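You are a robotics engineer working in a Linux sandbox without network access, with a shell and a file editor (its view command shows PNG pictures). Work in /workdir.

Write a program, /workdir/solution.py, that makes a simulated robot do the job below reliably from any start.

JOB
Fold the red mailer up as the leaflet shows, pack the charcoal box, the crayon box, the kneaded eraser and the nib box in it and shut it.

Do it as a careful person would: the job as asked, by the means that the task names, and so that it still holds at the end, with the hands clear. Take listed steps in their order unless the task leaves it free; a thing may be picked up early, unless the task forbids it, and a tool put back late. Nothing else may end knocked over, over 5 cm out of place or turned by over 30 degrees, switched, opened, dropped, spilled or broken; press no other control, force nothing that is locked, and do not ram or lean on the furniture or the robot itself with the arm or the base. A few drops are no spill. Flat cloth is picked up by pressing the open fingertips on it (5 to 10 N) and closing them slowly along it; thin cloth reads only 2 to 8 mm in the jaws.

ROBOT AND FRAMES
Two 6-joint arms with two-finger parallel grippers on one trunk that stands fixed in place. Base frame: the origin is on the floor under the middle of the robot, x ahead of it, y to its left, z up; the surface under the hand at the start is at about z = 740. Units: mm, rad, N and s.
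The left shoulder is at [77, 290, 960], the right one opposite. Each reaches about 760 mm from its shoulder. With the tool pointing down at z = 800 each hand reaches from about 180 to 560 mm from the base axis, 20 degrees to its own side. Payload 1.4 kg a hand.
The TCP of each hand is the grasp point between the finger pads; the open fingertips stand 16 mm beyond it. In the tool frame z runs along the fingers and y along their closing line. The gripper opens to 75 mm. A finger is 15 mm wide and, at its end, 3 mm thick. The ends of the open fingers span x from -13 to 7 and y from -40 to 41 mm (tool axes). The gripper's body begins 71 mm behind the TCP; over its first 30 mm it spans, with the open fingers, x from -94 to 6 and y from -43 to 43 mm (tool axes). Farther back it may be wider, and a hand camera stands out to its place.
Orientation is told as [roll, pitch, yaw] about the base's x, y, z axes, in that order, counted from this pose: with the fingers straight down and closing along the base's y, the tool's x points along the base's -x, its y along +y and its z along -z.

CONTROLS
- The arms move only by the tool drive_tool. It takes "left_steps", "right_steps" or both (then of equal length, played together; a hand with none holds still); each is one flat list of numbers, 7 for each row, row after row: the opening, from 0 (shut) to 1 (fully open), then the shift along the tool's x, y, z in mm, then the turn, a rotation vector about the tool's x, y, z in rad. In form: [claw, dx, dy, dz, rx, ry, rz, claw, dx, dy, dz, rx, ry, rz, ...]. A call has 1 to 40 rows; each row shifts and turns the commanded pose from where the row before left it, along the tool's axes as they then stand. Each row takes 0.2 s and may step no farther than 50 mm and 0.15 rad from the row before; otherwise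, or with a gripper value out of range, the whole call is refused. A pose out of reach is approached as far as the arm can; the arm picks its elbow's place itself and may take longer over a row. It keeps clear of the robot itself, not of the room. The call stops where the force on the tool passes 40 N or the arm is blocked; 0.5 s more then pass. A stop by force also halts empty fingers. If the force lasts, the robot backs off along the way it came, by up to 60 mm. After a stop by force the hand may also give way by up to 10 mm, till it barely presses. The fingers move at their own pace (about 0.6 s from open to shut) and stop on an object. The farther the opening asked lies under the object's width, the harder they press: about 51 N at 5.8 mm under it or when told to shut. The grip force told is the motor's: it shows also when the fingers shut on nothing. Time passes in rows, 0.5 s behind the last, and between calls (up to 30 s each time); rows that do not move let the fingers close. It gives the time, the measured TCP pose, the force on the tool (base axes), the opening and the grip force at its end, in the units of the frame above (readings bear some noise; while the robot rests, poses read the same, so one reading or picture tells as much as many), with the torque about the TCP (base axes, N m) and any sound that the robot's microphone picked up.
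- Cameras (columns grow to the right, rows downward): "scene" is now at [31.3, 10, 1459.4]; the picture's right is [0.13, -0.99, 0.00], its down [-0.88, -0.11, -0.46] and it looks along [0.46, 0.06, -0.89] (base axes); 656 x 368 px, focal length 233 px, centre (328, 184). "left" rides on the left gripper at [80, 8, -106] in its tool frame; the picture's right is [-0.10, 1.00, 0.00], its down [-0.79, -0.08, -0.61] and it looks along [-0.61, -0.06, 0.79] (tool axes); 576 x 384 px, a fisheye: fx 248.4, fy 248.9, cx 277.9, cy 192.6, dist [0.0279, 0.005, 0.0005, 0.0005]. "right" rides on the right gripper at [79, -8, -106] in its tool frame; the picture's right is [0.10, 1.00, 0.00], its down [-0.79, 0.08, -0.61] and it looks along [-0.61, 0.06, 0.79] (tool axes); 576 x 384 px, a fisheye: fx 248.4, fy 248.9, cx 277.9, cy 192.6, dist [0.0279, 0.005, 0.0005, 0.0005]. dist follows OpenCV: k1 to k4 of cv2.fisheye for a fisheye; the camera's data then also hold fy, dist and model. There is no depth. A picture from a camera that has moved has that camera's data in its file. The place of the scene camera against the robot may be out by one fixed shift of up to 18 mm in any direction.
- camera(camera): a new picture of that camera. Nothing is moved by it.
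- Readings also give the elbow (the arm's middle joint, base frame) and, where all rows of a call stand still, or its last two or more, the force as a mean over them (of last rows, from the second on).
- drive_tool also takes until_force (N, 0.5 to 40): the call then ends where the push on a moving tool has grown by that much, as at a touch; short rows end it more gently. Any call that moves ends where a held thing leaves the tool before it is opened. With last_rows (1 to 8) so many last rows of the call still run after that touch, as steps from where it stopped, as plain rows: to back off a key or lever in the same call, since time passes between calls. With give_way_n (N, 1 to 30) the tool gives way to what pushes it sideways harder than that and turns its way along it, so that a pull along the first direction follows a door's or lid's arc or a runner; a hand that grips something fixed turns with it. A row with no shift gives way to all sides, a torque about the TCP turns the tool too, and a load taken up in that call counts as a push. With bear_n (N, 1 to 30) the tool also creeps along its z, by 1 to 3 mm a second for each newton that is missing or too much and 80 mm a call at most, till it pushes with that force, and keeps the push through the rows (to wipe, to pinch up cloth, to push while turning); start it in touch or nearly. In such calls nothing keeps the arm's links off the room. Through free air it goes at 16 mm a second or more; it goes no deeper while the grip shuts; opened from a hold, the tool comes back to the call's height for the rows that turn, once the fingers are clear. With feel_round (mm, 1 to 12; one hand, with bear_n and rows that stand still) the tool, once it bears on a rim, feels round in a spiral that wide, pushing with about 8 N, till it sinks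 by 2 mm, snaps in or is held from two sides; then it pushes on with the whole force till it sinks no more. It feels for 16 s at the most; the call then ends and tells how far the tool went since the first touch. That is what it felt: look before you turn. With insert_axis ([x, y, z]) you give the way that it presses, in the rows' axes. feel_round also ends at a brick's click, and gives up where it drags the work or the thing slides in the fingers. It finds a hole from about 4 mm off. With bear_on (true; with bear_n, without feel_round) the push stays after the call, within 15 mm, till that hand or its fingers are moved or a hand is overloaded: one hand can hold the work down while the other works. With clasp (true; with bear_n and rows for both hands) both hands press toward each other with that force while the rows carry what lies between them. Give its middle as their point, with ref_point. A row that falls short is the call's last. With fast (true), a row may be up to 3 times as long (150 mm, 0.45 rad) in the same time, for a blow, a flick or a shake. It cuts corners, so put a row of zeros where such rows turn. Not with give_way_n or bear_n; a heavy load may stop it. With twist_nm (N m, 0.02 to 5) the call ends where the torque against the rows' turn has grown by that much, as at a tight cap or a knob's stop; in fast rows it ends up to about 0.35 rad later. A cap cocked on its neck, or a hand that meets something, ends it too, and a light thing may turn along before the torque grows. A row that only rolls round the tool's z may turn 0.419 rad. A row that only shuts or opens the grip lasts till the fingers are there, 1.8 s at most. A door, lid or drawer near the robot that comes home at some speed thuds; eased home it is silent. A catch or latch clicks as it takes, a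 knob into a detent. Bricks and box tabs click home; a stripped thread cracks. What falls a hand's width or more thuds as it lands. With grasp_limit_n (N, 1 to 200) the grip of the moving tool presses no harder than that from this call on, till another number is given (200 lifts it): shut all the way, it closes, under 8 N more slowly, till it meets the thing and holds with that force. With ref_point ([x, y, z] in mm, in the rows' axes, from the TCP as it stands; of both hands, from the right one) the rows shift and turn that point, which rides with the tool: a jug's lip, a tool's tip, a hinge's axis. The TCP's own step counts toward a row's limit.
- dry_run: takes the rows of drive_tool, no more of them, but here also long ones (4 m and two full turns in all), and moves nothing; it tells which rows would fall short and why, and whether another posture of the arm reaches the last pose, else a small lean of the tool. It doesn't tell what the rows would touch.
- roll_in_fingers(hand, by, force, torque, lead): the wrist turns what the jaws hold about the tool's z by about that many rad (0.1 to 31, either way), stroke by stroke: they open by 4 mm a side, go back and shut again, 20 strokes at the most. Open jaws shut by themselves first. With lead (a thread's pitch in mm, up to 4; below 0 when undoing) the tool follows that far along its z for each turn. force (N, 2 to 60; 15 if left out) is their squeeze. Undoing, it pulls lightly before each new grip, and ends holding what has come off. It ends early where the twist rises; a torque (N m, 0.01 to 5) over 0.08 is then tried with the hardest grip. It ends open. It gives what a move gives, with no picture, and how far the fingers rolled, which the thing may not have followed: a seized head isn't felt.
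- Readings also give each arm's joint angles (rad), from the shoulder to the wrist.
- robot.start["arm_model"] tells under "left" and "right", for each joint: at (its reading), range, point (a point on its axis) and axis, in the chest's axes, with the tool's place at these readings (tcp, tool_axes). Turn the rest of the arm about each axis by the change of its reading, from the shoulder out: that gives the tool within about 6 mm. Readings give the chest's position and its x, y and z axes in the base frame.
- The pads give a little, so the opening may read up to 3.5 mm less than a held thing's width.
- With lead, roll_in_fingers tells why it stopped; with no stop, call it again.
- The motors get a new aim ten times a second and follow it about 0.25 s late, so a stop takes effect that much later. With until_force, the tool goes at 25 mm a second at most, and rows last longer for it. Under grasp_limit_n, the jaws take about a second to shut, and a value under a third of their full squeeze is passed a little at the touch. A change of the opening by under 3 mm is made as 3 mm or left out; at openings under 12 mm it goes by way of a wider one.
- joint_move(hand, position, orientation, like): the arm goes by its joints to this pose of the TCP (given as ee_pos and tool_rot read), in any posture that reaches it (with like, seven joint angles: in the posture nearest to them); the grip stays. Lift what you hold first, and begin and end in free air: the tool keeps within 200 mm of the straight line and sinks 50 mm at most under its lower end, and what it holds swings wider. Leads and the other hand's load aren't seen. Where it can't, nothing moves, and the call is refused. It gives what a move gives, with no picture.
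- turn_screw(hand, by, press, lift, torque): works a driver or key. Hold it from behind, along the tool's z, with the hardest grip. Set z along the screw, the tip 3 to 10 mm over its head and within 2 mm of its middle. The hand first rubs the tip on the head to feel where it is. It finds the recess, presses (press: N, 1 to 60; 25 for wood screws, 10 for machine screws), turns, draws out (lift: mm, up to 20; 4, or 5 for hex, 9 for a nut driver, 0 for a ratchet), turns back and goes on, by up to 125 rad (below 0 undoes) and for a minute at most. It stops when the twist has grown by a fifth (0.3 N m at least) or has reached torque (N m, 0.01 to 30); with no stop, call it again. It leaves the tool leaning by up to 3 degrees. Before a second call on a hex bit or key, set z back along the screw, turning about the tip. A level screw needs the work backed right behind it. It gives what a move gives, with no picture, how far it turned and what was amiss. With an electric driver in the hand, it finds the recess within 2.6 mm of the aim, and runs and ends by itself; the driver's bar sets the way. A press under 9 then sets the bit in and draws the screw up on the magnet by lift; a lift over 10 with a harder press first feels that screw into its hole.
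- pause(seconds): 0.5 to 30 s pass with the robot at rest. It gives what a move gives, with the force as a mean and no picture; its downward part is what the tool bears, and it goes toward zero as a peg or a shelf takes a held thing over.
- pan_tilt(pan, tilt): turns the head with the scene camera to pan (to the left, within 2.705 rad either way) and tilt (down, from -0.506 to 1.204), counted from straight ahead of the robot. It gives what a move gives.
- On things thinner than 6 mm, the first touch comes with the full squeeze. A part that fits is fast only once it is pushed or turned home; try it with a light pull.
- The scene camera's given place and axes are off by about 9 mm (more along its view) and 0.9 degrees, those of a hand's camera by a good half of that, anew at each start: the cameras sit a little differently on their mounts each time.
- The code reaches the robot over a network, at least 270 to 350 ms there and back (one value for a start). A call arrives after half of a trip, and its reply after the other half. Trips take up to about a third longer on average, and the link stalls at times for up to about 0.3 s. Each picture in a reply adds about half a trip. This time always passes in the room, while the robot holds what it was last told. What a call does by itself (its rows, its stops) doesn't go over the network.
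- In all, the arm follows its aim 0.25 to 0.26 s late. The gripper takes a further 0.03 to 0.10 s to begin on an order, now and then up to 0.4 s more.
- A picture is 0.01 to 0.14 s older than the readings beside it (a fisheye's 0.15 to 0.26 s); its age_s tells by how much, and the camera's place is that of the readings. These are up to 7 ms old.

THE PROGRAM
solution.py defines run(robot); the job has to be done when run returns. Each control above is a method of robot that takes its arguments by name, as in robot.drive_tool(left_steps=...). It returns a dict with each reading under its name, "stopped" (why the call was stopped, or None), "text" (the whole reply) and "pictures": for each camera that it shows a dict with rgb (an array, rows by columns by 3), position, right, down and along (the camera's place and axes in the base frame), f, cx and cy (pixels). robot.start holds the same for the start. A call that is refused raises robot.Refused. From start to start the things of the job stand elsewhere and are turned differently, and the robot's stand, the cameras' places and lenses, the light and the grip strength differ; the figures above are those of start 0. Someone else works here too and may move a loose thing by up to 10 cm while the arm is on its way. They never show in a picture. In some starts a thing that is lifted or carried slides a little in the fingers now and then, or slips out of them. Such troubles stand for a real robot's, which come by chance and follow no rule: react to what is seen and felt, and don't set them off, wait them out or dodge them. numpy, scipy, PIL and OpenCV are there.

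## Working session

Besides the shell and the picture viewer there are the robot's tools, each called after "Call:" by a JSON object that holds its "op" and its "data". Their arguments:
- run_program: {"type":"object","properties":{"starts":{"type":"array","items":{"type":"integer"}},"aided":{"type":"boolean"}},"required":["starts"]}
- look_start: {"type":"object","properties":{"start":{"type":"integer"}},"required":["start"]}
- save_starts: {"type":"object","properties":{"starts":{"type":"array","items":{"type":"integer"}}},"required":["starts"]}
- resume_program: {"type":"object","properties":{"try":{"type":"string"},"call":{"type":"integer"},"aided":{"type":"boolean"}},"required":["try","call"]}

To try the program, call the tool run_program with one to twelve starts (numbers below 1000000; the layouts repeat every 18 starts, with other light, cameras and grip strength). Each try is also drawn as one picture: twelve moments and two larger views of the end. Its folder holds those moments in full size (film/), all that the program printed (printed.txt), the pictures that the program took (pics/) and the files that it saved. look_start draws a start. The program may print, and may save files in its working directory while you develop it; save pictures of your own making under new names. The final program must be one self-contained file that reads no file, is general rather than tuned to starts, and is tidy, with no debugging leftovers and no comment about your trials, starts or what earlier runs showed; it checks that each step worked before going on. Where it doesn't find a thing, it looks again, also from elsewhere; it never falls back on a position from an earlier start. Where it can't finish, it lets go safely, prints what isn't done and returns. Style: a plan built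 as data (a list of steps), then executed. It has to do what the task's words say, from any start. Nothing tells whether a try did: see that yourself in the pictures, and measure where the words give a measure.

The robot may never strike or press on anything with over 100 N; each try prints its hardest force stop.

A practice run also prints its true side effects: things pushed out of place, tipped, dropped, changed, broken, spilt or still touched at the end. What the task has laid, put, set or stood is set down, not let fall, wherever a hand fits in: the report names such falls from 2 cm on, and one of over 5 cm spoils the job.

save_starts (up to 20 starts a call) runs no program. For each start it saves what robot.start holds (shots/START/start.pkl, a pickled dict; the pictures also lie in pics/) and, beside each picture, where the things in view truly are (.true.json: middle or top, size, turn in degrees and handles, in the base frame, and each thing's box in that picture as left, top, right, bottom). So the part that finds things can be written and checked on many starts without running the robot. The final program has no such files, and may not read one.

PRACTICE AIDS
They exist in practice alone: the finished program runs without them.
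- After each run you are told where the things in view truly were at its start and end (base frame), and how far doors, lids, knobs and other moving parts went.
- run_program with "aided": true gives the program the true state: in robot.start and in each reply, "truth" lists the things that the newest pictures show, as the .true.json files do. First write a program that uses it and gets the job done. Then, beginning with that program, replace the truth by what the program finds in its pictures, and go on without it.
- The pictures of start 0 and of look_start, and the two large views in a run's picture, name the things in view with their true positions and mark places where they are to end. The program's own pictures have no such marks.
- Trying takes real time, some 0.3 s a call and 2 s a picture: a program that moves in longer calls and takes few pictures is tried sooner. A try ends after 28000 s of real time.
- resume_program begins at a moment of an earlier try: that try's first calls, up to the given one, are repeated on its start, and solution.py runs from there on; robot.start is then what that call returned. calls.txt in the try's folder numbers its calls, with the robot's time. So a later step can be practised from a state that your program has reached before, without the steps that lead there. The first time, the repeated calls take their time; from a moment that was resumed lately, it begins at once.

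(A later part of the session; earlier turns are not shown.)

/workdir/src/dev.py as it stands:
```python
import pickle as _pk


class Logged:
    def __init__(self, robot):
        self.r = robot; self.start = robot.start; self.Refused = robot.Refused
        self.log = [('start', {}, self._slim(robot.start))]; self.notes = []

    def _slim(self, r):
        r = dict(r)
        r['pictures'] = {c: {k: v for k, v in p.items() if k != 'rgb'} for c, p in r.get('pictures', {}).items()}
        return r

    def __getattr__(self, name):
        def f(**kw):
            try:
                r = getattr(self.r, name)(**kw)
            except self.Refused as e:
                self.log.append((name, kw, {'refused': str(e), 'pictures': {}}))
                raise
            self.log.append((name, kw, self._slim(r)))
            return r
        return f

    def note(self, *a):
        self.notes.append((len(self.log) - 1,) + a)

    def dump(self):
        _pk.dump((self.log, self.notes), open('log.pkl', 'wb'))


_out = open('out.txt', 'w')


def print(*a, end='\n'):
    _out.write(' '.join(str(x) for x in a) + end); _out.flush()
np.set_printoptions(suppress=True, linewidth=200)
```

```bash
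cd /workdir; ls; ls src tools runs; cat go.sh build.sh; wc -l src/*
```

```text
build.sh
geo0.py
go.sh
out.sh
pics
runs
shots
solution.py
src
start0
tools
runs:
002_start1
003_start1
004_start1
005_start1
006_start1
007_start1
008_start1
009_start1
010_start1
011_start1
012_start1
013_start1
014_start1
015_start1
016_start1
016_start2
016_start9
017_start1
018_start1
019_start1
020_start1
021_start1

src:
arm.py
cal1.py
calib.py
cam.py
dev.py
exp1.py
exp2.py
exp3.py
kin.py
m1.py
m2.py
m3.py
model.py
shape.py

tools:
check.py
common.py
mock.py
mont.py
view.py
#!/bin/bash
cd /workdir; ./build.sh kin.py cam.py model.py calib.py shape.py arm.py dev.py cal1.py exp3.py "$@" && python tools/check.py
#!/bin/bash
cd /workdir/src; cat "$@" > ../solution.py
  139 src/arm.py
    2 src/cal1.py
  131 src/calib.py
   32 src/cam.py
   37 src/dev.py
   47 src/exp1.py
   42 src/exp2.py
   40 src/exp3.py
   98 src/kin.py
   34 src/m1.py
   16 src/m2.py
   13 src/m3.py
   78 src/model.py
   30 src/shape.py
  739 total
```

```bash
cd /workdir; cat src/kin.py src/cam.py src/model.py src/arm.py
```

```text
import numpy as np
import cv2
from scipy.ndimage import gaussian_filter1d
from scipy.spatial.transform import Rotation as Rot

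HANDS = ('left', 'right')
SIDE = {'left': 1.0, 'right': -1.0}
DOWN = np.diag([-1.0, 1.0, -1.0])
EX, EY, EZ = np.eye(3)
UPPER, FORE, FORE_BEND, WRIST, PALM, CRANK = 264.0, 252.2, 0.2402, 74.0, 166.3, 44.0
Q_LOW = np.array([-2.58, -1.53, 0.04, -1.53, 0.04, -2.05])
Q_HIGH = np.array([3.01, 2.05, 3.05, 1.53, 3.10, 2.05])


def unit(v):
    v = np.asarray(v, float)
    return v / np.linalg.norm(v)


def turn(v):
    return cv2.Rodrigues(np.asarray(v, float))[0]


def rotvec(R):
    return Rot.from_matrix(R).as_rotvec()


def pose(R=None, p=(0, 0, 0)):
    T = np.eye(4)
    if R is not None:
        T[:3, :3] = R
    T[:3, 3] = p
    return T


def inv(T):
    return pose(T[:3, :3].T, -T[:3, :3].T @ T[:3, 3])


def apply(T, points):
    return np.asarray(points, float) @ T[:3, :3].T + T[:3, 3]


def read_pose(reply, hand):
    return pose(Rot.from_euler('xyz', reply[hand + '_tool_rot']).as_matrix() @ DOWN, reply[hand + '_ee_pos'])


def chain(hand, q):
    """Tool pose, joint axes and points on them for six joint angles."""
    s = SIDE[hand]
    out = np.array([np.cos(q[0]), -s * np.sin(q[0]), 0.0])
    n = np.array([-out[1], out[0], 0.0])

    def way(a):
        return np.sin(a) * out + np.cos(a) * EZ
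    foot = np.array([60.0, 300.0 * s, 960.0])
    shoulder = foot + 20.0 * out
    elbow = shoulder + UPPER * way(q[1])
    wrist = elbow + FORE * way(q[1] + q[2] - FORE_BEND)
    pitch = q[1] + q[2] + q[3]
    d, a = way(pitch), way(pitch - np.pi / 2)
    knuckle = wrist + WRIST * d
    R = turn(s * a * (q[4] - np.pi / 2)) @ np.column_stack([-a, n, d]) @ turn(-s * q[5] * EZ)
    T = pose(R, knuckle + PALM * R[:, 2] + CRANK * R[:, 0])
    axes = np.array([-s * EZ, n, n, n, s * a, -s * R[:, 2]])
    return T, axes, np.array([foot, shoulder, elbow, wrist, knuckle, knuckle])


def forward(hand, q):
    return chain(hand, q)[0]


def jacobian(hand, q):
    T, axes, points = chain(hand, q)
    return np.vstack([np.cross(axes, T[:3, 3] - points).T, axes.T])


def joints(hand, T):
    """Joint angles for a tool pose and how far (rad) they are from the nearest limit."""
    s = SIDE[hand]
    R = T[:3, :3]
    k = T[:3, 3] - PALM * R[:, 2] - CRANK * R[:, 0] - np.array([60.0, 300.0 * s, 960.0])
    out = unit([k[0], k[1], 0.0])
    n = np.array([-out[1], out[0], 0.0])
    pitch = np.arctan2(R[:, 2] @ out, R[2, 2]) % (2 * np.pi)
    d = np.sin(pitch) * out + np.cos(pitch) * EZ
    a = -np.cos(pitch) * out + np.sin(pitch) * EZ
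    swing = np.arcsin(np.clip(R[:, 2] @ n, -1, 1))
    rest = (turn(a * swing) @ np.column_stack([-a, n, d])).T @ R
    w = k - WRIST * d - 20.0 * out
    r = np.linalg.norm(w)
    c = (r * r - UPPER ** 2 - FORE ** 2) / (2 * UPPER * FORE)
    bend = np.arccos(np.clip(c, -1, 1))
    q1 = np.arctan2(w @ out, w[2]) - np.arctan2(FORE * np.sin(bend), UPPER + FORE * np.cos(bend))
    q2 = bend + FORE_BEND
    q = np.array([-s * np.arctan2(out[1], out[0]), q1, q2, pitch - q1 - q2,
                  np.pi / 2 + s * swing, -s * np.arctan2(rest[1, 0], rest[0, 0])])
    return q, min((q - Q_LOW).min(), (Q_HIGH - q).min(), (UPPER + FORE - 8.0 - r) / 200.0)
def camera_pose(picture):
    u, _, vt = np.linalg.svd(np.column_stack([picture['right'], picture['down'], picture['along']]))
    return pose(u @ vt, picture['position'])


def project(picture, p):
    """Pixels of points that are given in the camera's own axes."""
    r = np.maximum(np.hypot(p[..., 0], p[..., 1]), 1e-9)
    if 'dist' in picture:
        t = np.arctan2(r, p[..., 2])
        k, t2 = picture['dist'], t * t
        scale = t * (1 + t2 * (k[0] + t2 * (k[1] + t2 * (k[2] + t2 * k[3])))) / r
    else:
        scale = 1.0 / np.maximum(p[..., 2], 1e-3)
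    return np.stack([picture['cx'] - 0.5 + picture['f'] * scale * p[..., 0],
                     picture['cy'] - 0.5 + picture.get('fy', picture['f']) * scale * p[..., 1]], -1)


def rays(picture, pixels):
    """Unit directions, in the camera's own axes, of pixels."""
    pixels = np.asarray(pixels, float)
    x = (pixels[..., 0] + 0.5 - picture['cx']) / picture['f']
    y = (pixels[..., 1] + 0.5 - picture['cy']) / picture.get('fy', picture['f'])
    d = np.maximum(np.hypot(x, y), 1e-9)
    if 'dist' in picture:
        t, k = d.copy(), picture['dist']
        for _ in range(8):
            t2 = t * t
            t = d / (1 + t2 * (k[0] + t2 * (k[1] + t2 * (k[2] + t2 * k[3]))))
    else:
        t = np.arctan(d)
    return np.stack([x / d * np.sin(t), y / d * np.sin(t), np.cos(t)], -1)
TABLE, CARD = 740.0, 3.0


def mirrored(half):
    return half + [(-x, y) for x, y in half[::-1]]


def blank():
    """The mailer's panels, flat: name -> parent, point on the crease, crease axis, outline."""
    panels = {
        'floor': (None, (0, 0), EX, mirrored([(98.2, -51.6), (98.2, 51.6)])),
        'front': ('floor', (0, -51.6), -EX,
                  mirrored([(4, -93.6), (9, -97.5), (10.5, -103.7), (94.8, -103.7), (94.8, -51.6)])),
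        'back': ('floor', (0, 51.6), EX, mirrored([(94.8, 51.6), (94.8, 104.5)])),
        'lid': ('back', (0, 104.5), EX, mirrored([(86.9, 104.5), (86.9, 203.8)])),
        'tuck': ('lid', (0, 203.8), EX,
                 mirrored([(82.3, 203.8), (81.6, 232.0), (77.5, 241.0), (69.5, 247.3), (60.0, 249.4)])),
    }
    ear = [(94.8, 54.7), (138.0, 54.7), (141.5, 58.0), (141.5, 85.9), (115.4, 100.8), (94.8, 101.5)]
    for tag, s in (('L', -1), ('R', 1)):
        for name, parent, crease, outline in (
                ('front ear', 'front', 94.8, [(x, -y) for x, y in ear[::-1]]),
                ('back ear', 'back', 94.8, ear),
                ('outer', 'floor', 98.2, [(98.2, -52.6), (151.2, -52.6), (151.2, 52.6), (98.2, 52.6)]),
                ('top', 'outer ' + tag, 151.2, [(151.2, -48.8), (158.2, -48.6), (158.2, 48.6), (151.2, 48.8)]),
                ('inner', 'top ' + tag, 158.2, [(158.2, -48.6), (207.9, -45.5), (207.9, 45.5), (158.2, 48.6)]),
                ('wing', 'lid', 86.9, [(86.9, 107.5), (99.3, 109.6), (113.4, 121.4), (130.0, 147.4),
                                       (130.0, 181.0), (86.9, 196.4)])):
            panels[name + ' ' + tag] = (parent, (s * crease, 0), -s * EY, [(s * x, y) for x, y in outline[::s]])
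    return {name: (parent, np.array([*at, 0.0]), axis, np.array([(x, y, 0.0) for x, y in outline]))
            for name, (parent, at, axis, outline) in panels.items()}


PANELS = blank()


def frames(angles):
    """Each panel's flat coordinates -> the box's axes (origin on the table), for crease angles in degrees."""
    out = {}
    for name, (parent, at, axis, _) in PANELS.items():
        if parent is None:
            out[name] = pose(None, (0, 0, CARD / 2))
        else:
            R = turn(axis * np.radians(angles.get(name, 0.0)))
            out[name] = out[parent] @ pose(R, at - R @ at)
    return out


def on_table(x, y, yaw):
    return pose(turn(yaw * EZ), (x, y, TABLE))


def place_of(T):
    return np.array([T[0, 3], T[1, 3], np.arctan2(T[1, 0], T[0, 0])])


def along_outline(outline, step, margin):
    """Points along a panel's outline, and the outline's direction at each."""
    points, ways = [], []
    for a, b in zip(outline, np.roll(outline, -1, 0)):
        length = np.linalg.norm(b - a)
        if length > 2 * margin:
            t = np.linspace(margin, length - margin, int(length / step) + 2)
            points.append(a + t[:, None] * (b - a) / length)
            ways.append(np.tile((b - a) / length, (len(t), 1)))
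    return np.vstack(points), np.vstack(ways)


def flat_edges():
    """Points on the cut edge of the flat blank's upper face, and the edge's direction."""
    points, ways = [np.vstack(x) for x in zip(*[along_outline(p[3], 5.0, 3.0) for p in PANELS.values()])]
    beyond = points + 5.0 * np.cross(ways, EZ)
    free = np.array([all(cv2.pointPolygonTest(p[3][:, :2].astype(np.float32), (float(x), float(y)), True) < -3.5
                         for p in PANELS.values()) for x, y, _ in beyond])
    return points[free] + CARD * EZ, ways[free]


FLAT_EDGES = flat_edges()
TIP = np.array([0.0, 0.0, 16.0])
LAG = np.array([4.8, 6.0, 9.0, 6.8, 7.3, 6.2]) * 1e-3
LAG_BY_LOAD = np.array([0.0, 0.85, 0.0, 2.0, 4.0, 0.0]) * 1e-3


class Trouble(Exception):
    """A step could not be done."""


class Way:
    """A waypoint: the tool's turn, where a point of it is, the jaws' opening and the force put on things there."""

    def __init__(self, R, at, opening, force=(0, 0, 0), point=TIP, torque=(0, 0, 0)):
        self.R, self.opening = R, float(opening)
        self.at, self.force, self.point, self.torque = [np.array(v, float) for v in (at, force, point, torque)]
        self.pose = pose(R, self.at - R @ self.point)

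    def but(self, shift=0.0, **changes):
        kept = dict(R=self.R, at=self.at + shift, opening=self.opening, force=self.force, point=self.point,
                    torque=self.torque)
        return Way(**{**kept, **changes})

    def free(self, shift=0.0, **changes):
        return self.but(shift, **{'force': (0, 0, 0), 'torque': (0, 0, 0), **changes})

    def carried(self, T):
        R = T[:3, :3]
        return Way(R @ self.R, apply(T, self.at), self.opening, R @ self.force, self.point, R @ self.torque)

    def about(self, point):
        lever = self.R @ (self.point - point)
        return self.but(-lever, point=point, torque=self.torque + np.cross(lever, self.force))

    def toward(self, other, t):
        start = self.about(other.point)
        at, force, torque = [(1 - t) * getattr(start, k) + t * getattr(other, k) for k in ('at', 'force', 'torque')]
        return Way(self.R @ turn(t * rotvec(self.R.T @ other.R)), at, other.opening, force, other.point, torque)

    def rows_to(self, other, speed):
        start = self.about(other.point)
        return 1 + int(max(np.linalg.norm(other.at - start.at) / speed,
                           np.linalg.norm(rotvec(self.R.T @ other.R)) / min(0.11, 0.04 + speed / 200),
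                           np.linalg.norm((other.force - self.force) * [1, 1, 0.4]) / 1.3,
                           abs(other.opening - self.opening) / 20))


class Arm:
    """Turns true tool poses into rows for the motors, allowing for the arm's flaws and its joints' friction."""

    def __init__(self, hand, reply):
        self.hand = hand
        self.flaws = FLAW_MEAN.copy()
        self.heading = np.zeros(6)
        self.read(reply)
        self.rest(75.0)

    def read(self, reply):
        self.reading = read_pose(reply, self.hand)
        self.q = joints(self.hand, self.reading)[0]
        self.width = reply[self.hand + '_grip_width']

    def rest(self, opening):
        """Takes the place that was read as the one commanded."""
        self.command, self.aim = self.reading, self.q
        self.goal = self.here(opening)

    def trail(self):
        return joints(self.hand, self.command)[0] - self.q

    def load(self):
        return gravity(self.hand, self.q) - STIFFNESS * self.trail()

    def now(self):
        return true_pose(self.hand, self.flaws, self.q, self.load())

    def here(self, opening, point=TIP):
        T = self.now()
        return Way(T[:3, :3], apply(T, point), opening, point=point)

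    def felt(self, point=TIP):
        """The force that a point of the tool puts on what it touches, from how far the joints trail."""
        J = jacobian(self.hand, self.q)
        J = (J[:3] + np.cross(J[3:].T, self.reading[:3, :3] @ point).T) / 1e3
        friction = LAG + LAG_BY_LOAD * np.abs(self.load())
        return np.linalg.lstsq((J / (STIFFNESS * friction)).T, self.trail() / friction - 0.8 * self.heading,
                               rcond=None)[0]

    def solve(self, way):
        """Motor angles that truly give this waypoint, their room to the limits, and the lead the command needs."""
        wrench = np.r_[way.force, way.about(np.zeros(3)).torque] / 1e3
        q, room = joints(self.hand, way.pose)
        for _ in range(3):
            push, weight = jacobian(self.hand, q).T @ wrench, gravity(self.hand, q)
            lead = push / STIFFNESS + self.heading * (LAG + LAG_BY_LOAD * np.abs(weight - push))
            truly = true_pose(self.hand, self.flaws, q, weight - STIFFNESS * lead)
            q, room = joints(self.hand, way.pose @ inv(truly) @ forward(self.hand, q))
        return q, room, lead

    def row(self, way):
        q, room, _ = self.solve(way)
        if room < -0.01:
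            raise Trouble('the %s hand cannot reach %s' % (self.hand, way.at.round()))
        self.heading = np.clip(self.heading + (q - self.aim) / 0.003, -1, 1)
        self.aim, _, lead = self.solve(way)
        command = forward(self.hand, self.aim + lead)
        step = inv(self.command) @ command
        shift, spin = step[:3, 3], rotvec(step[:3, :3])
        share = 1 / max(1.0, np.linalg.norm(shift) / 49.0, np.linalg.norm(spin) / 0.148)
        self.command, self.goal = self.command @ pose(turn(share * spin), share * shift), way
        return [min(1.0, max(0.0, way.opening / 75.0)), *(share * shift), *(share * spin)]


class Rig:
    """Both arms, driven together along waypoints."""

    def __init__(self, robot):
        self.robot = robot
        self.arms = {hand: Arm(hand, robot.start) for hand in HANDS}
        self.heard = ''

    def move(self, paths, speed=25.0, frame=np.eye(4), **options):
        """Takes each hand through its waypoints, the n-th ones together; speed is in mm a row."""
        last, rows = {hand: self.arms[hand].goal for hand in paths}, []
        for k in range(max(map(len, paths.values()))):
            ahead = {hand: path[min(k, len(path) - 1)].carried(frame) for hand, path in paths.items()}
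            n = max(last[hand].rows_to(ahead[hand], speed) for hand in paths)
            rows += [{hand: last[hand].toward(ahead[hand], (i + 1) / n) for hand in paths} for i in range(n)]
            last = ahead
        for i in range(0, len(rows), 40):
            steps = {hand + '_steps': [float(x) for row in rows[i:i + 40] for x in self.arms[hand].row(row[hand])]
                     for hand in paths}
            reply = self.robot.drive_tool(**steps, **options)
            self.heard += reply['text']
            for arm in self.arms.values():
                arm.read(reply)
            if reply['stopped'] or 'out of reach' in reply['text']:
                for hand in paths:
                    self.arms[hand].rest(self.arms[hand].goal.opening)
                raise Trouble('a move was cut short: %s' % (reply['stopped'] or 'out of reach'))
```

```bash
cd /workdir; cat src/calib.py src/shape.py src/dev.py src/exp3.py src/m1.py; cat tools/check.py tools/mont.py tools/common.py
```

```text
LINK_MASS = np.array([1.5, 1.0, 0.45, 0.4, 0.6])
STIFFNESS = np.array([80.0, 80.0, 80.0, 10.0, 10.0, 10.0])
FLAWS = {'zero': (np.zeros(6), [0.015, 0.012, 0.012, 0.04, 0.04, 0.02]),
         'sag': (0.053 / STIFFNESS, 0.012 / STIFFNESS),
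         'play': (np.array([2.2, 2.2, 2.2, 1.3, 1.3, 1.3]) * 1e-3, [6e-4] * 6),
         'stand': (np.zeros(6), [0.005, 0.005, 0.005, 6, 6, 3]),
         'mount': (np.zeros(6), [0.008, 0.008, 0.008, 4, 4, 4]),
         'lens': (np.zeros(3), [1.5, 1.5, 1.0])}
FLAW_MEAN, FLAW_SPREAD = [np.concatenate([v[i] for v in FLAWS.values()]) for i in (0, 1)]
FINGERTIPS = np.array([[2.0, -38.5, 16.0], [2.0, 38.5, 16.0]])


def twist(x):
    return pose(turn(x[:3]), x[3:6])


def gravity(hand, q):
    """The torque (N m) that the arm's own weight puts on each joint."""
    T, axes, at = chain(hand, q)
    centres = np.array([(at[1] + at[2]) / 2, (at[2] + at[3]) / 2, 0.2 * at[3] + 0.8 * at[4],
                        at[4] + 20 * T[:3, 2], at[4] + 75 * T[:3, 2] + 8 * T[:3, 0]])
    load = np.triu(np.ones((6, 5)), -1) * LINK_MASS
    lever = load @ centres - load.sum(1)[:, None] * at
    return 9.81e-3 * (axes[:, 1] * lever[:, 0] - axes[:, 0] * lever[:, 1])


def true_pose(hand, flaws, q, load):
    """Where the tool truly is when the motors read q and the joints bear this load."""
    middle = pose(None, (400, 0, TABLE))
    return (middle @ twist(flaws[18:24]) @ inv(middle)
            @ forward(hand, q + flaws[:6] + flaws[6:12] * load + flaws[12:18] * np.tanh(load / 0.05)))


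def with_lens(picture, lens):
    return dict(picture, cx=picture['cx'] + lens[0], cy=picture['cy'] + lens[1], f=picture['f'] + lens[2],
                fy=picture.get('fy', picture['f']) + lens[2])


def slopes(f, x, steps):
    r = f(x)
    return r, np.column_stack([(f(x + d) - r) / s for d, s in zip(np.diag(steps), steps)])


def sample(image, pixels, border=0):
    flat = np.asarray(pixels, np.float32).reshape(len(pixels), -1, 2)
    out = cv2.remap(image, flat, None, cv2.INTER_LINEAR, borderValue=border)
    return out.reshape(pixels.shape[:-1] + image.shape[2:])


def redness(picture):
    rgb = picture['rgb'].astype(np.float32)
    return rgb[..., 0] - (rgb[..., 1] + rgb[..., 2]) / 2


def red_mask(picture):
    r, g, b = cv2.split(cv2.GaussianBlur(picture['rgb'].astype(np.float32), (0, 0), 0.8))
    return (r > 1.45 * g + 6) & (r > 1.35 * b + 6) & (g - b < 0.2 * (r - b) + 4)


def edge_normals(picture, points, ways):
    pixels = project(picture, points)
    d = project(picture, points + 0.5 * ways) - pixels
    return pixels, np.column_stack([-d[:, 1], d[:, 0]]) / np.maximum(np.linalg.norm(d, axis=1), 1e-9)[:, None]


def find_edges(red, clear, pixels, normals, window):
    """For each pixel, the sharpest end of red along its outward normal, and whether there is one."""
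    t = np.arange(-window - 3, window + 3.1, 0.25)
    profile = sample(red, pixels[:, None] + t[None, :, None] * normals[:, None])
    fall = -4 * gaussian_filter1d(profile, 5, axis=1, order=1)[:, 12:-12]
    best = fall.argmax(1)
    found = pixels + (t[12:-12][best] - 0.25)[:, None] * normals
    good = (fall.max(1) > 6) & (best > 0) & (best < fall.shape[1] - 1)
    return found, good & (sample(clear, found) > 0.99) & (sample(clear, pixels) > 0.99)


def fit_flat(picture, clear, seen, windows):
    """Refines the flat blank's pose in a camera's axes; gives it with its weights, or None."""
    points, ways = FLAT_EDGES
    red = redness(picture)
    for window in windows:
        pixels, normals = edge_normals(picture, apply(seen, points), ways @ seen[:3, :3].T)
        found, good = find_edges(red, clear, pixels, normals, window)
        if good.sum() < 60:
            return None

        def miss(x):
            at = project(with_lens(picture, x[6:]), apply(twist(x) @ seen, points[good]))
            return ((at - found[good]) * normals[good]).sum(1)
        for _ in range(4):
            r, J = slopes(miss, np.zeros(9), [1e-5] * 3 + [1e-3] * 6)
            w = 1 / (1 + (r * 8 / window) ** 2)
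            H = (J.T * w) @ J
            seen = twist(-np.linalg.solve(H[:6, :6] + 1e-3 * np.eye(6), (J.T * w)[:6] @ r)) @ seen
    if (np.abs(r) < 1.0).sum() < max(60, 0.6 * good.sum()):
        return None
    spread = np.linalg.inv(H + 1e-6 * np.eye(9)) * 0.3 ** 2 + np.diag([1.1e-3] * 3 + [0.3] * 3 + [0.01] * 3) ** 2
    return seen, np.linalg.cholesky(np.linalg.inv(spread)).T


def calibrate(views, tips, places):
    """Fits both arms' flaws and the blank's places to the views of the flat blank and of the fingertips."""
    n = len(FLAW_MEAN)
    mean = np.concatenate([FLAW_MEAN, FLAW_MEAN] + list(places))
    spread = np.concatenate([FLAW_SPREAD, FLAW_SPREAD] + [[40, 40, 0.1]] * len(places))
    x = mean.copy()
    for round_ in range(4):
        H, g, misses = np.diag(spread ** -2.0), (x - mean) / spread ** 2, []
        for view in views:
            hand = view['hand']

            def miss(y):
                camera = true_pose(hand, y, view['q'], view['load']) @ twist(y[24:30]) @ view['mount']
                off = inv(camera) @ on_table(*y[n:]) @ inv(view['seen'])
                return view['weights'] @ np.r_[cv2.Rodrigues(off[:3, :3])[0].ravel(), off[:3, 3], y[30:33]]
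            at = np.r_[np.arange(n) + n * HANDS.index(hand), np.arange(3) + 2 * n + 3 * view['place']]
            r, J = slopes(miss, x[at], spread[at] * 1e-2)
            w = 1.0 if round_ < 2 else 1 / (1 + r @ r / 60)
            H[np.ix_(at, at)] += w * J.T @ J
            g[at] += w * J.T @ r
            misses.append(np.linalg.norm(r))
        for hand, (picture, mount, pixels) in tips.items():
            def miss(y):
                return (project(with_lens(picture, y[6:]), apply(inv(twist(y) @ mount), FINGERTIPS))
                        - pixels).ravel() / 0.5
            at = np.arange(24, 33) + n * HANDS.index(hand)
            r, J = slopes(miss, x[at], spread[at] * 1e-2)
            H[np.ix_(at, at)] += J.T @ J
            g[at] += J.T @ r
        x = x - np.linalg.solve(H, g)
    return dict(zip(HANDS, x[:2 * n].reshape(2, n))), list(x[2 * n:].reshape(-1, 3)), misses
def block(xs, ys, zs):
    return np.array([(x, y, z) for x in xs for y in ys for z in zs], float)


def rod(a, b, radius):
    u = unit(np.cross(b - a, [0.3, 0.5, 0.1]))
    v = np.cross(unit(b - a), u)
    return np.array([end + radius * (np.cos(t) * u + np.sin(t) * v)
                     for end in (a, b) for t in np.arange(8) * np.pi / 4])


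def hand_parts(hand, width):
    """The hand as the corners of convex parts, in tool axes."""
    cuts = [(16, -6, 7, 2.5), (0, -17, 7.5, 4), (-24, -38, 9, 10), (-36, -55, 9.5, 15), (-47, -94, 10, 20),
            (-64, -94, 10, 24)]
    parts = [np.vstack([block((x0, x1), (s * width / 2, s * (width / 2 + thick)), [z]) for z, x0, x1, thick in pair])
             for s in (-1, 1) for pair in zip(cuts, cuts[1:])]
    y = 8 * SIDE[hand]
    return parts + [block((-94, 10), (-43, 43), (-82, -55)), block((-94, -70), (-18, 18), (-112, -82)),
                    rod(np.array([-44, 0, -82]), np.array([-44, 0, -195]), 31),
                    block((-20, 72), (y - 8, y + 8), (-126, -114)), block((68, 100), (y - 15, y + 15), (-136, -104))]


def arm_parts(hand, T, width):
    """The hand, wrist and arm as convex parts in the base frame."""
    _, axes, at = chain(hand, joints(hand, T)[0])
    out = SIDE[hand] * axes[4]
    return [apply(T, part) for part in hand_parts(hand, width)] + [
        rod(at[4] + 25 * out, at[4] + 90 * out, 32), rod(at[3] - 36 * axes[3], at[3] + 36 * axes[3], 36),
        rod(at[3], at[4] + 60 * out, 30), rod(at[2], at[3], 45), rod(at[1], at[2], 45)]
import pickle as _pk


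class Logged:
    def __init__(self, robot):
        self.r = robot; self.start = robot.start; self.Refused = robot.Refused
        self.log = [('start', {}, self._slim(robot.start))]; self.notes = []

    def _slim(self, r):
        r = dict(r)
        r['pictures'] = {c: {k: v for k, v in p.items() if k != 'rgb'} for c, p in r.get('pictures', {}).items()}
        return r

    def __getattr__(self, name):
        def f(**kw):
            try:
                r = getattr(self.r, name)(**kw)
            except self.Refused as e:
                self.log.append((name, kw, {'refused': str(e), 'pictures': {}}))
                raise
            self.log.append((name, kw, self._slim(r)))
            return r
        return f

    def note(self, *a):
        self.notes.append((len(self.log) - 1,) + a)

    def dump(self):
        _pk.dump((self.log, self.notes), open('log.pkl', 'wb'))


_out = open('out.txt', 'w')


def print(*a, end='\n'):
    _out.write(' '.join(str(x) for x in a) + end); _out.flush()
np.set_printoptions(suppress=True, linewidth=200)
def aim(z,x):
    z=unit(z); y=unit(np.cross(z,x)); return np.column_stack([np.cross(y,z),y,z])
def ori(s,a,b): return turn(np.radians(b)*EX)@turn(s*np.radians(a)*EY)@aim(-EZ,s*EX)
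def ori2(s,a,b): return turn(s*np.radians(a)*EY)@turn(np.radians(b)*EX)@aim(-EZ,-EY)
SHORT={'front wall':'front','back wall':'back','lid':'lid','lid tuck flap':'tuck','tuck flap':'tuck'}
for _t,_n in (('L','left'),('R','right')):
    SHORT.update({_n+' '+k:v+' '+_t for k,v in {'front ear':'front ear','back ear':'back ear','outer wall':'outer','wall top':'top','inner wall':'inner','lid wing':'wing'}.items()})
class X(Rig):
    def __init__(s,robot):
        Rig.__init__(s,robot); s.r=robot
        for h in HANDS: s.arms[h].flaws=np.array(CAL[h]); s.arms[h].rest(s.arms[h].width if s.arms[h].width>15 else 0)
        s.off=on_table(*PLACE)@inv(on_table(377,3,np.radians(-87))); s.true=s.box=on_table(*PLACE); s.ang={}
    def go(s,speed=25,opt={},**paths):
        s.heard=''
        try: s.move(paths,speed,s.box,**opt)
        finally:
            ex=[l for l in s.heard.split('\n') if l and not l.startswith(('left_','right_','left joints','right joints','chest','head','time'))]
            if ex: print('TEXT',ex)
    def goal(s,h): return s.arms[h].goal.carried(inv(s.box))
    def rep(s,h,tag='',*cams):
        a=s.arms[h];B=inv(s.box);g=s.goal(h)
        print('%3d'%(len(s.r.log)-1),tag,h[0],apply(B@a.now(),g.point).round(1),'goal',g.at.round(1),'F',(B[:3,:3]@a.felt(g.point)).round(1),'w',a.width,end='' if cams else '\n')
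        if cams: s.look(*cams)
    def look(s,*cams):
        old=dict(s.ang)
        for c in cams:
            r=s.r.camera(camera=c)
            for t in r['truth']:
                if t['name']=='red mailer':
                    s.true=s.off@on_table(*t['centre'][:2],np.radians(t['yaw'])); s.m=t
                elif 'now' in t: s.ang[SHORT.get(t['name'][11:],t['name'][11:])]=t['now']
        print('  | box',(place_of(inv(s.box)@s.true)*[1,1,57.3]).round(0),s.m['tilt'],{k:v for k,v in s.ang.items() if abs(v-old.get(k,0))>1.6})
def hold(x,p,f=15,R=None,w=75,h='left'):
    H=Way(ori(-SIDE[h],35,0) if R is None else R,[*p,2],w,(0,0,-f));U=x.goal(h);U=U.free(max(0,90-U.at[2])*EZ)
    x.go(**{h:[U,H.free(80*EZ),H.free(10*EZ)]})
    x.go(4,**{h:[H.free(-4*EZ),H]}); x.rep(h,'hold'); return H
def run(robot):
    robot=Logged(robot)
    try: main(X(robot))
    finally: robot.dump()
def tau(an,k): return k*min(an,an-.57*(an-8.5))
def front(x,tops=(60,90,120,150,165,178),f=14):
    u=-EY;hinge=np.array([22,-51.6,1.5]);L=52.1
    v=lambda an:u*np.cos(np.radians(an))+EZ*np.sin(np.radians(an))
    P=lambda p,F=(0,0,0):Way(R,p,w,F,pt)
    a=x.arms['right'];sg=np.sign(ori(1,30,0)[1,1]);tipA=lambda w:TIP+6*EX+sg*w/2*EY
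    A=hinge+[20,6,1]
    Q=lambda b,w,F=0,dz=0,m=0:Way(ori(1,30,b),A+dz*EZ,w,-F*EZ,tipA(max(w,57)),m*EX)
    x.go(right=[Q(3,68,0,70),Q(3,68,0,10)]);x.go(3,right=[Q(3,68,0,-4),Q(3,68,20,m=200)])
    def rep2(t): print('rear',apply(inv(x.box)@a.now(),tipA(-a.width)).round(1),x.r.log[-1][2]['right_grasp_force'],end='');x.rep('right',t,'right')
    rep2('down')
    x.go(3,opt=dict(grasp_limit_n=f),right=[Q(3,40,20,m=200)]*4);rep2('shut')
    for b in (-7,-15,-25,-36):
        x.go(3,right=[Q(b,40,20,m=-120)]);rep2(b)
    x.go(4,right=[Q(-36,70,15),Q(-36,70,2),Q(-36,70,0,10),Q(0,70,0,60)]);rep2('off')
    x.go(right=[Way(ori(1,30,25),hinge+u*(L+12)+50*EZ+20*EX,0)])
    if x.ang.get('front',0)>8:
      x.box=x.true;H=hold(x,(-55,65),18)
      R=ori(1,30,25);w=0;pt=TIP+6*EX-2.5*EY*np.sign(R[:,1]@u)
      x.go(6,right=[P(hinge+(L+12)*v(4))])
      W=lambda an,k:P(hinge+L*v(an)-1.5*v(an+90)-12*v(max(an,70)),tau(an,k)/42*v(an+90))
      lo=20
      for top in tops:
        x.go(5,right=[W(an,4) for an in [*range(lo,top,10),top]]); x.rep('right',top,'right');lo=top
      x.go(5,right=[W(top,9)]); x.rep('right',top,'right')
      x.go(8,right=[W(an,0) for an in range(top,50,-15)]); x.rep('right','back','right')
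    x.go(right=[P(hinge+u*(L+8)+60*EZ+60*EX)])
def main(x):
    x.go(right=[Way(ori2(1,0,0),[220,-60,100],0)])
    front(x)
    x.look('scene')
    x.go(right=[Way(ori2(1,0,0),[220,-60,100],0)])
    H=x.goal('left').but(force=(0,0,-10));x.go(3,left=[H]);x.rep('left','drag','left')
    for k in (3,4,5,6,7): x.go(3,left=[H.but(3*EY,force=(0,k,-10))]);x.rep('left',k,'left')
import sys;sys.path.insert(0,'/workdir/tools')
from view import *
os.chdir('/tmp');g={};exec(compile(open('/workdir/solution.py').read(),'/workdir/solution.py','exec'),g);g['print']=lambda *a,**k:None
m=Mock(g,1);x=g['X'](m);rows={h:[] for h in x.arms}
orig=g['Arm'].row
def row(a,w):
    r=orig(a,w);rows[a.hand].append((w.pose,w.opening,min(a.solve(w)[1],g['joints'](a.hand,a.command)[1]),a.command));return r
g['Arm'].row=row
def drive(**kw):
    n=max(map(len,rows.values()));best=(99,-1,-1);st=(99,-1,-1);low=(999,-1);room=9
    for k in list(range(0,n,3))+[n-1]:
        P={};C={}
        for h,a in x.arms.items():
            T,o,r,c=rows[h][k] if rows[h] else (a.goal.pose,a.goal.opening,9,a.command);C[h]=g['arm_parts'](h,c,o);P[h]=g['arm_parts'](h,T,o);room=min(room,r)
            if rows[h]:
                st=min(st,closest(P[h][:-1],[STAND],99),closest(C[h][:-1],[STAND],99));low=min([low]+[(p[:,2].min()-740,i) for i,p in enumerate(P[h]) if i not in(0,5,1,6)])
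        best=min(best,closest(P['left'],P['right'],99),closest(C['left'],C['right'],99))
    m.n+=1
    if best[0]<20 or st[0]<20 or low[0]<8 or room<.05: print(m.n,[h for h in rows if rows[h]],'arms %.0f %s %s'%(best[0],NAMES[best[1]],NAMES[best[2]]),'stand %.0f %s'%(st[0],NAMES[st[1]]),'low %.0f %s'%(low[0],NAMES[low[1]]),'room %.2f'%room)
    r={'text':'left_','stopped':None}
    for h,a in x.arms.items():
        T=g['forward'](h,a.aim);rows[h].clear()
        r.update({h+'_ee_pos':T[:3,3],h+'_tool_rot':g['Rot'].from_matrix(T[:3,:3]@g['DOWN']).as_euler('xyz'),h+'_grip_width':a.goal.opening,h+'_force':[0,0,0],h+'_grasp_force':0})
    m.log.append((0,0,r));return r
m.drive_tool=drive;m.pause=lambda **k:None;m.note=lambda *a:None
class D(dict):
    def get(s,k,d=0): return 60
    def __missing__(s,k): return 60
x.ang=D();x.look=lambda *a:None
g['main'](x);print('ok',m.n)
import sys,cv2,glob,numpy as np,os
# mont.py run cols scale idx...
def rd(n):
    a=str(n).split('/')
    if a[0]=='last': a[0]=sorted(os.listdir('/workdir/runs'))[-1][:3]
    return sorted(glob.glob(f'/workdir/runs/{int(a[0]):03d}_'+('start'+a[1] if len(a)>1 else '*')))[0]
def mont(ims,cols,out='/workdir/pics/t.png',sc=1.0):
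    H=max(i.shape[0] for i in ims);W=max(i.shape[1] for i in ims)
    ims=[cv2.copyMakeBorder(i,0,H-i.shape[0],0,W-i.shape[1],cv2.BORDER_CONSTANT) for i in ims]
    while len(ims)%cols: ims.append(np.zeros_like(ims[0]))
    m=np.vstack([np.hstack(ims[i:i+cols]) for i in range(0,len(ims),cols)])
    cv2.imwrite(out,cv2.resize(m,None,fx=sc,fy=sc,interpolation=cv2.INTER_CUBIC if sc>1 else cv2.INTER_AREA))
if __name__=='__main__':
    d=rd(sys.argv[1]);cols=int(sys.argv[2]);sc=float(sys.argv[3])
    fs=sorted(glob.glob(d+'/pics/*.png'),key=lambda f:int(os.path.basename(f).split('_')[0]))
    fs=[f for f in fs if not os.path.basename(f).startswith('000')]
    if len(sys.argv)>4:
        a=sys.argv[4]
        if len(sys.argv)>5: fs=[f for f in fs if any(c in os.path.basename(f) for c in sys.argv[5].split(','))]
        fs=eval('fs['+a+']') if ':' in a else [f for f in fs if int(os.path.basename(f).split('_')[0]) in eval('['+a+']')]
    ims=[]
    for f in fs:
        im=cv2.imread(f)
        if 'scene' not in f: im=im[::-1,::-1].copy()
        else: im=cv2.resize(im[110:258,217:439],(576,384),interpolation=cv2.INTER_CUBIC)
        cv2.putText(im,os.path.basename(f)[:-4],(4,18),0,0.6,(0,255,255),2);ims.append(im)
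    mont(ims,cols,sc=sc); print(len(fs))
import sys,glob,pickle,json,os
import numpy as np,cv2
np.set_printoptions(precision=2,suppress=True,linewidth=200)
sys.path.insert(0,'/workdir/tools')
from mont import mont,rd
def use(g,*names):
    for n in names: exec(compile(open(f'/workdir/src/{n}.py').read(),f'/workdir/src/{n}.py','exec'),g)
def load(n):
    d=rd(n); log,notes=pickle.load(open(d+'/log.pkl','rb'))
    return d,log,notes
def shots(n):
    """(call index, camera, picture, last reading, reply)"""
    d,log,notes=load(n); out=[]; last=None
    fs=sorted(glob.glob(d+'/pics/*.png'),key=lambda f:int(os.path.basename(f).split('_')[0]))
    calls=[(i,c) for i,(name,kw,r) in enumerate(log) if i>0 for c in r['pictures']]
    off=int(os.path.basename(fs[-1]).split('_')[0])-calls[-1][0] if calls else 0
    for i,(name,kw,r) in enumerate(log):
        if 'left_ee_pos' in r: last=r
        for c,p in r['pictures'].items():
            p=dict(p); 
            if i==0: f=f'{d}/pics/000_{c}.png'
            else: f=fs[len(fs)-len(calls)+calls.index((i,c))]
            if not os.path.exists(f): continue
            p['rgb']=cv2.imread(f)[:,:,::-1].copy(); p['file']=os.path.basename(f)
            out.append((i,c,p,last,r))
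    return out
```

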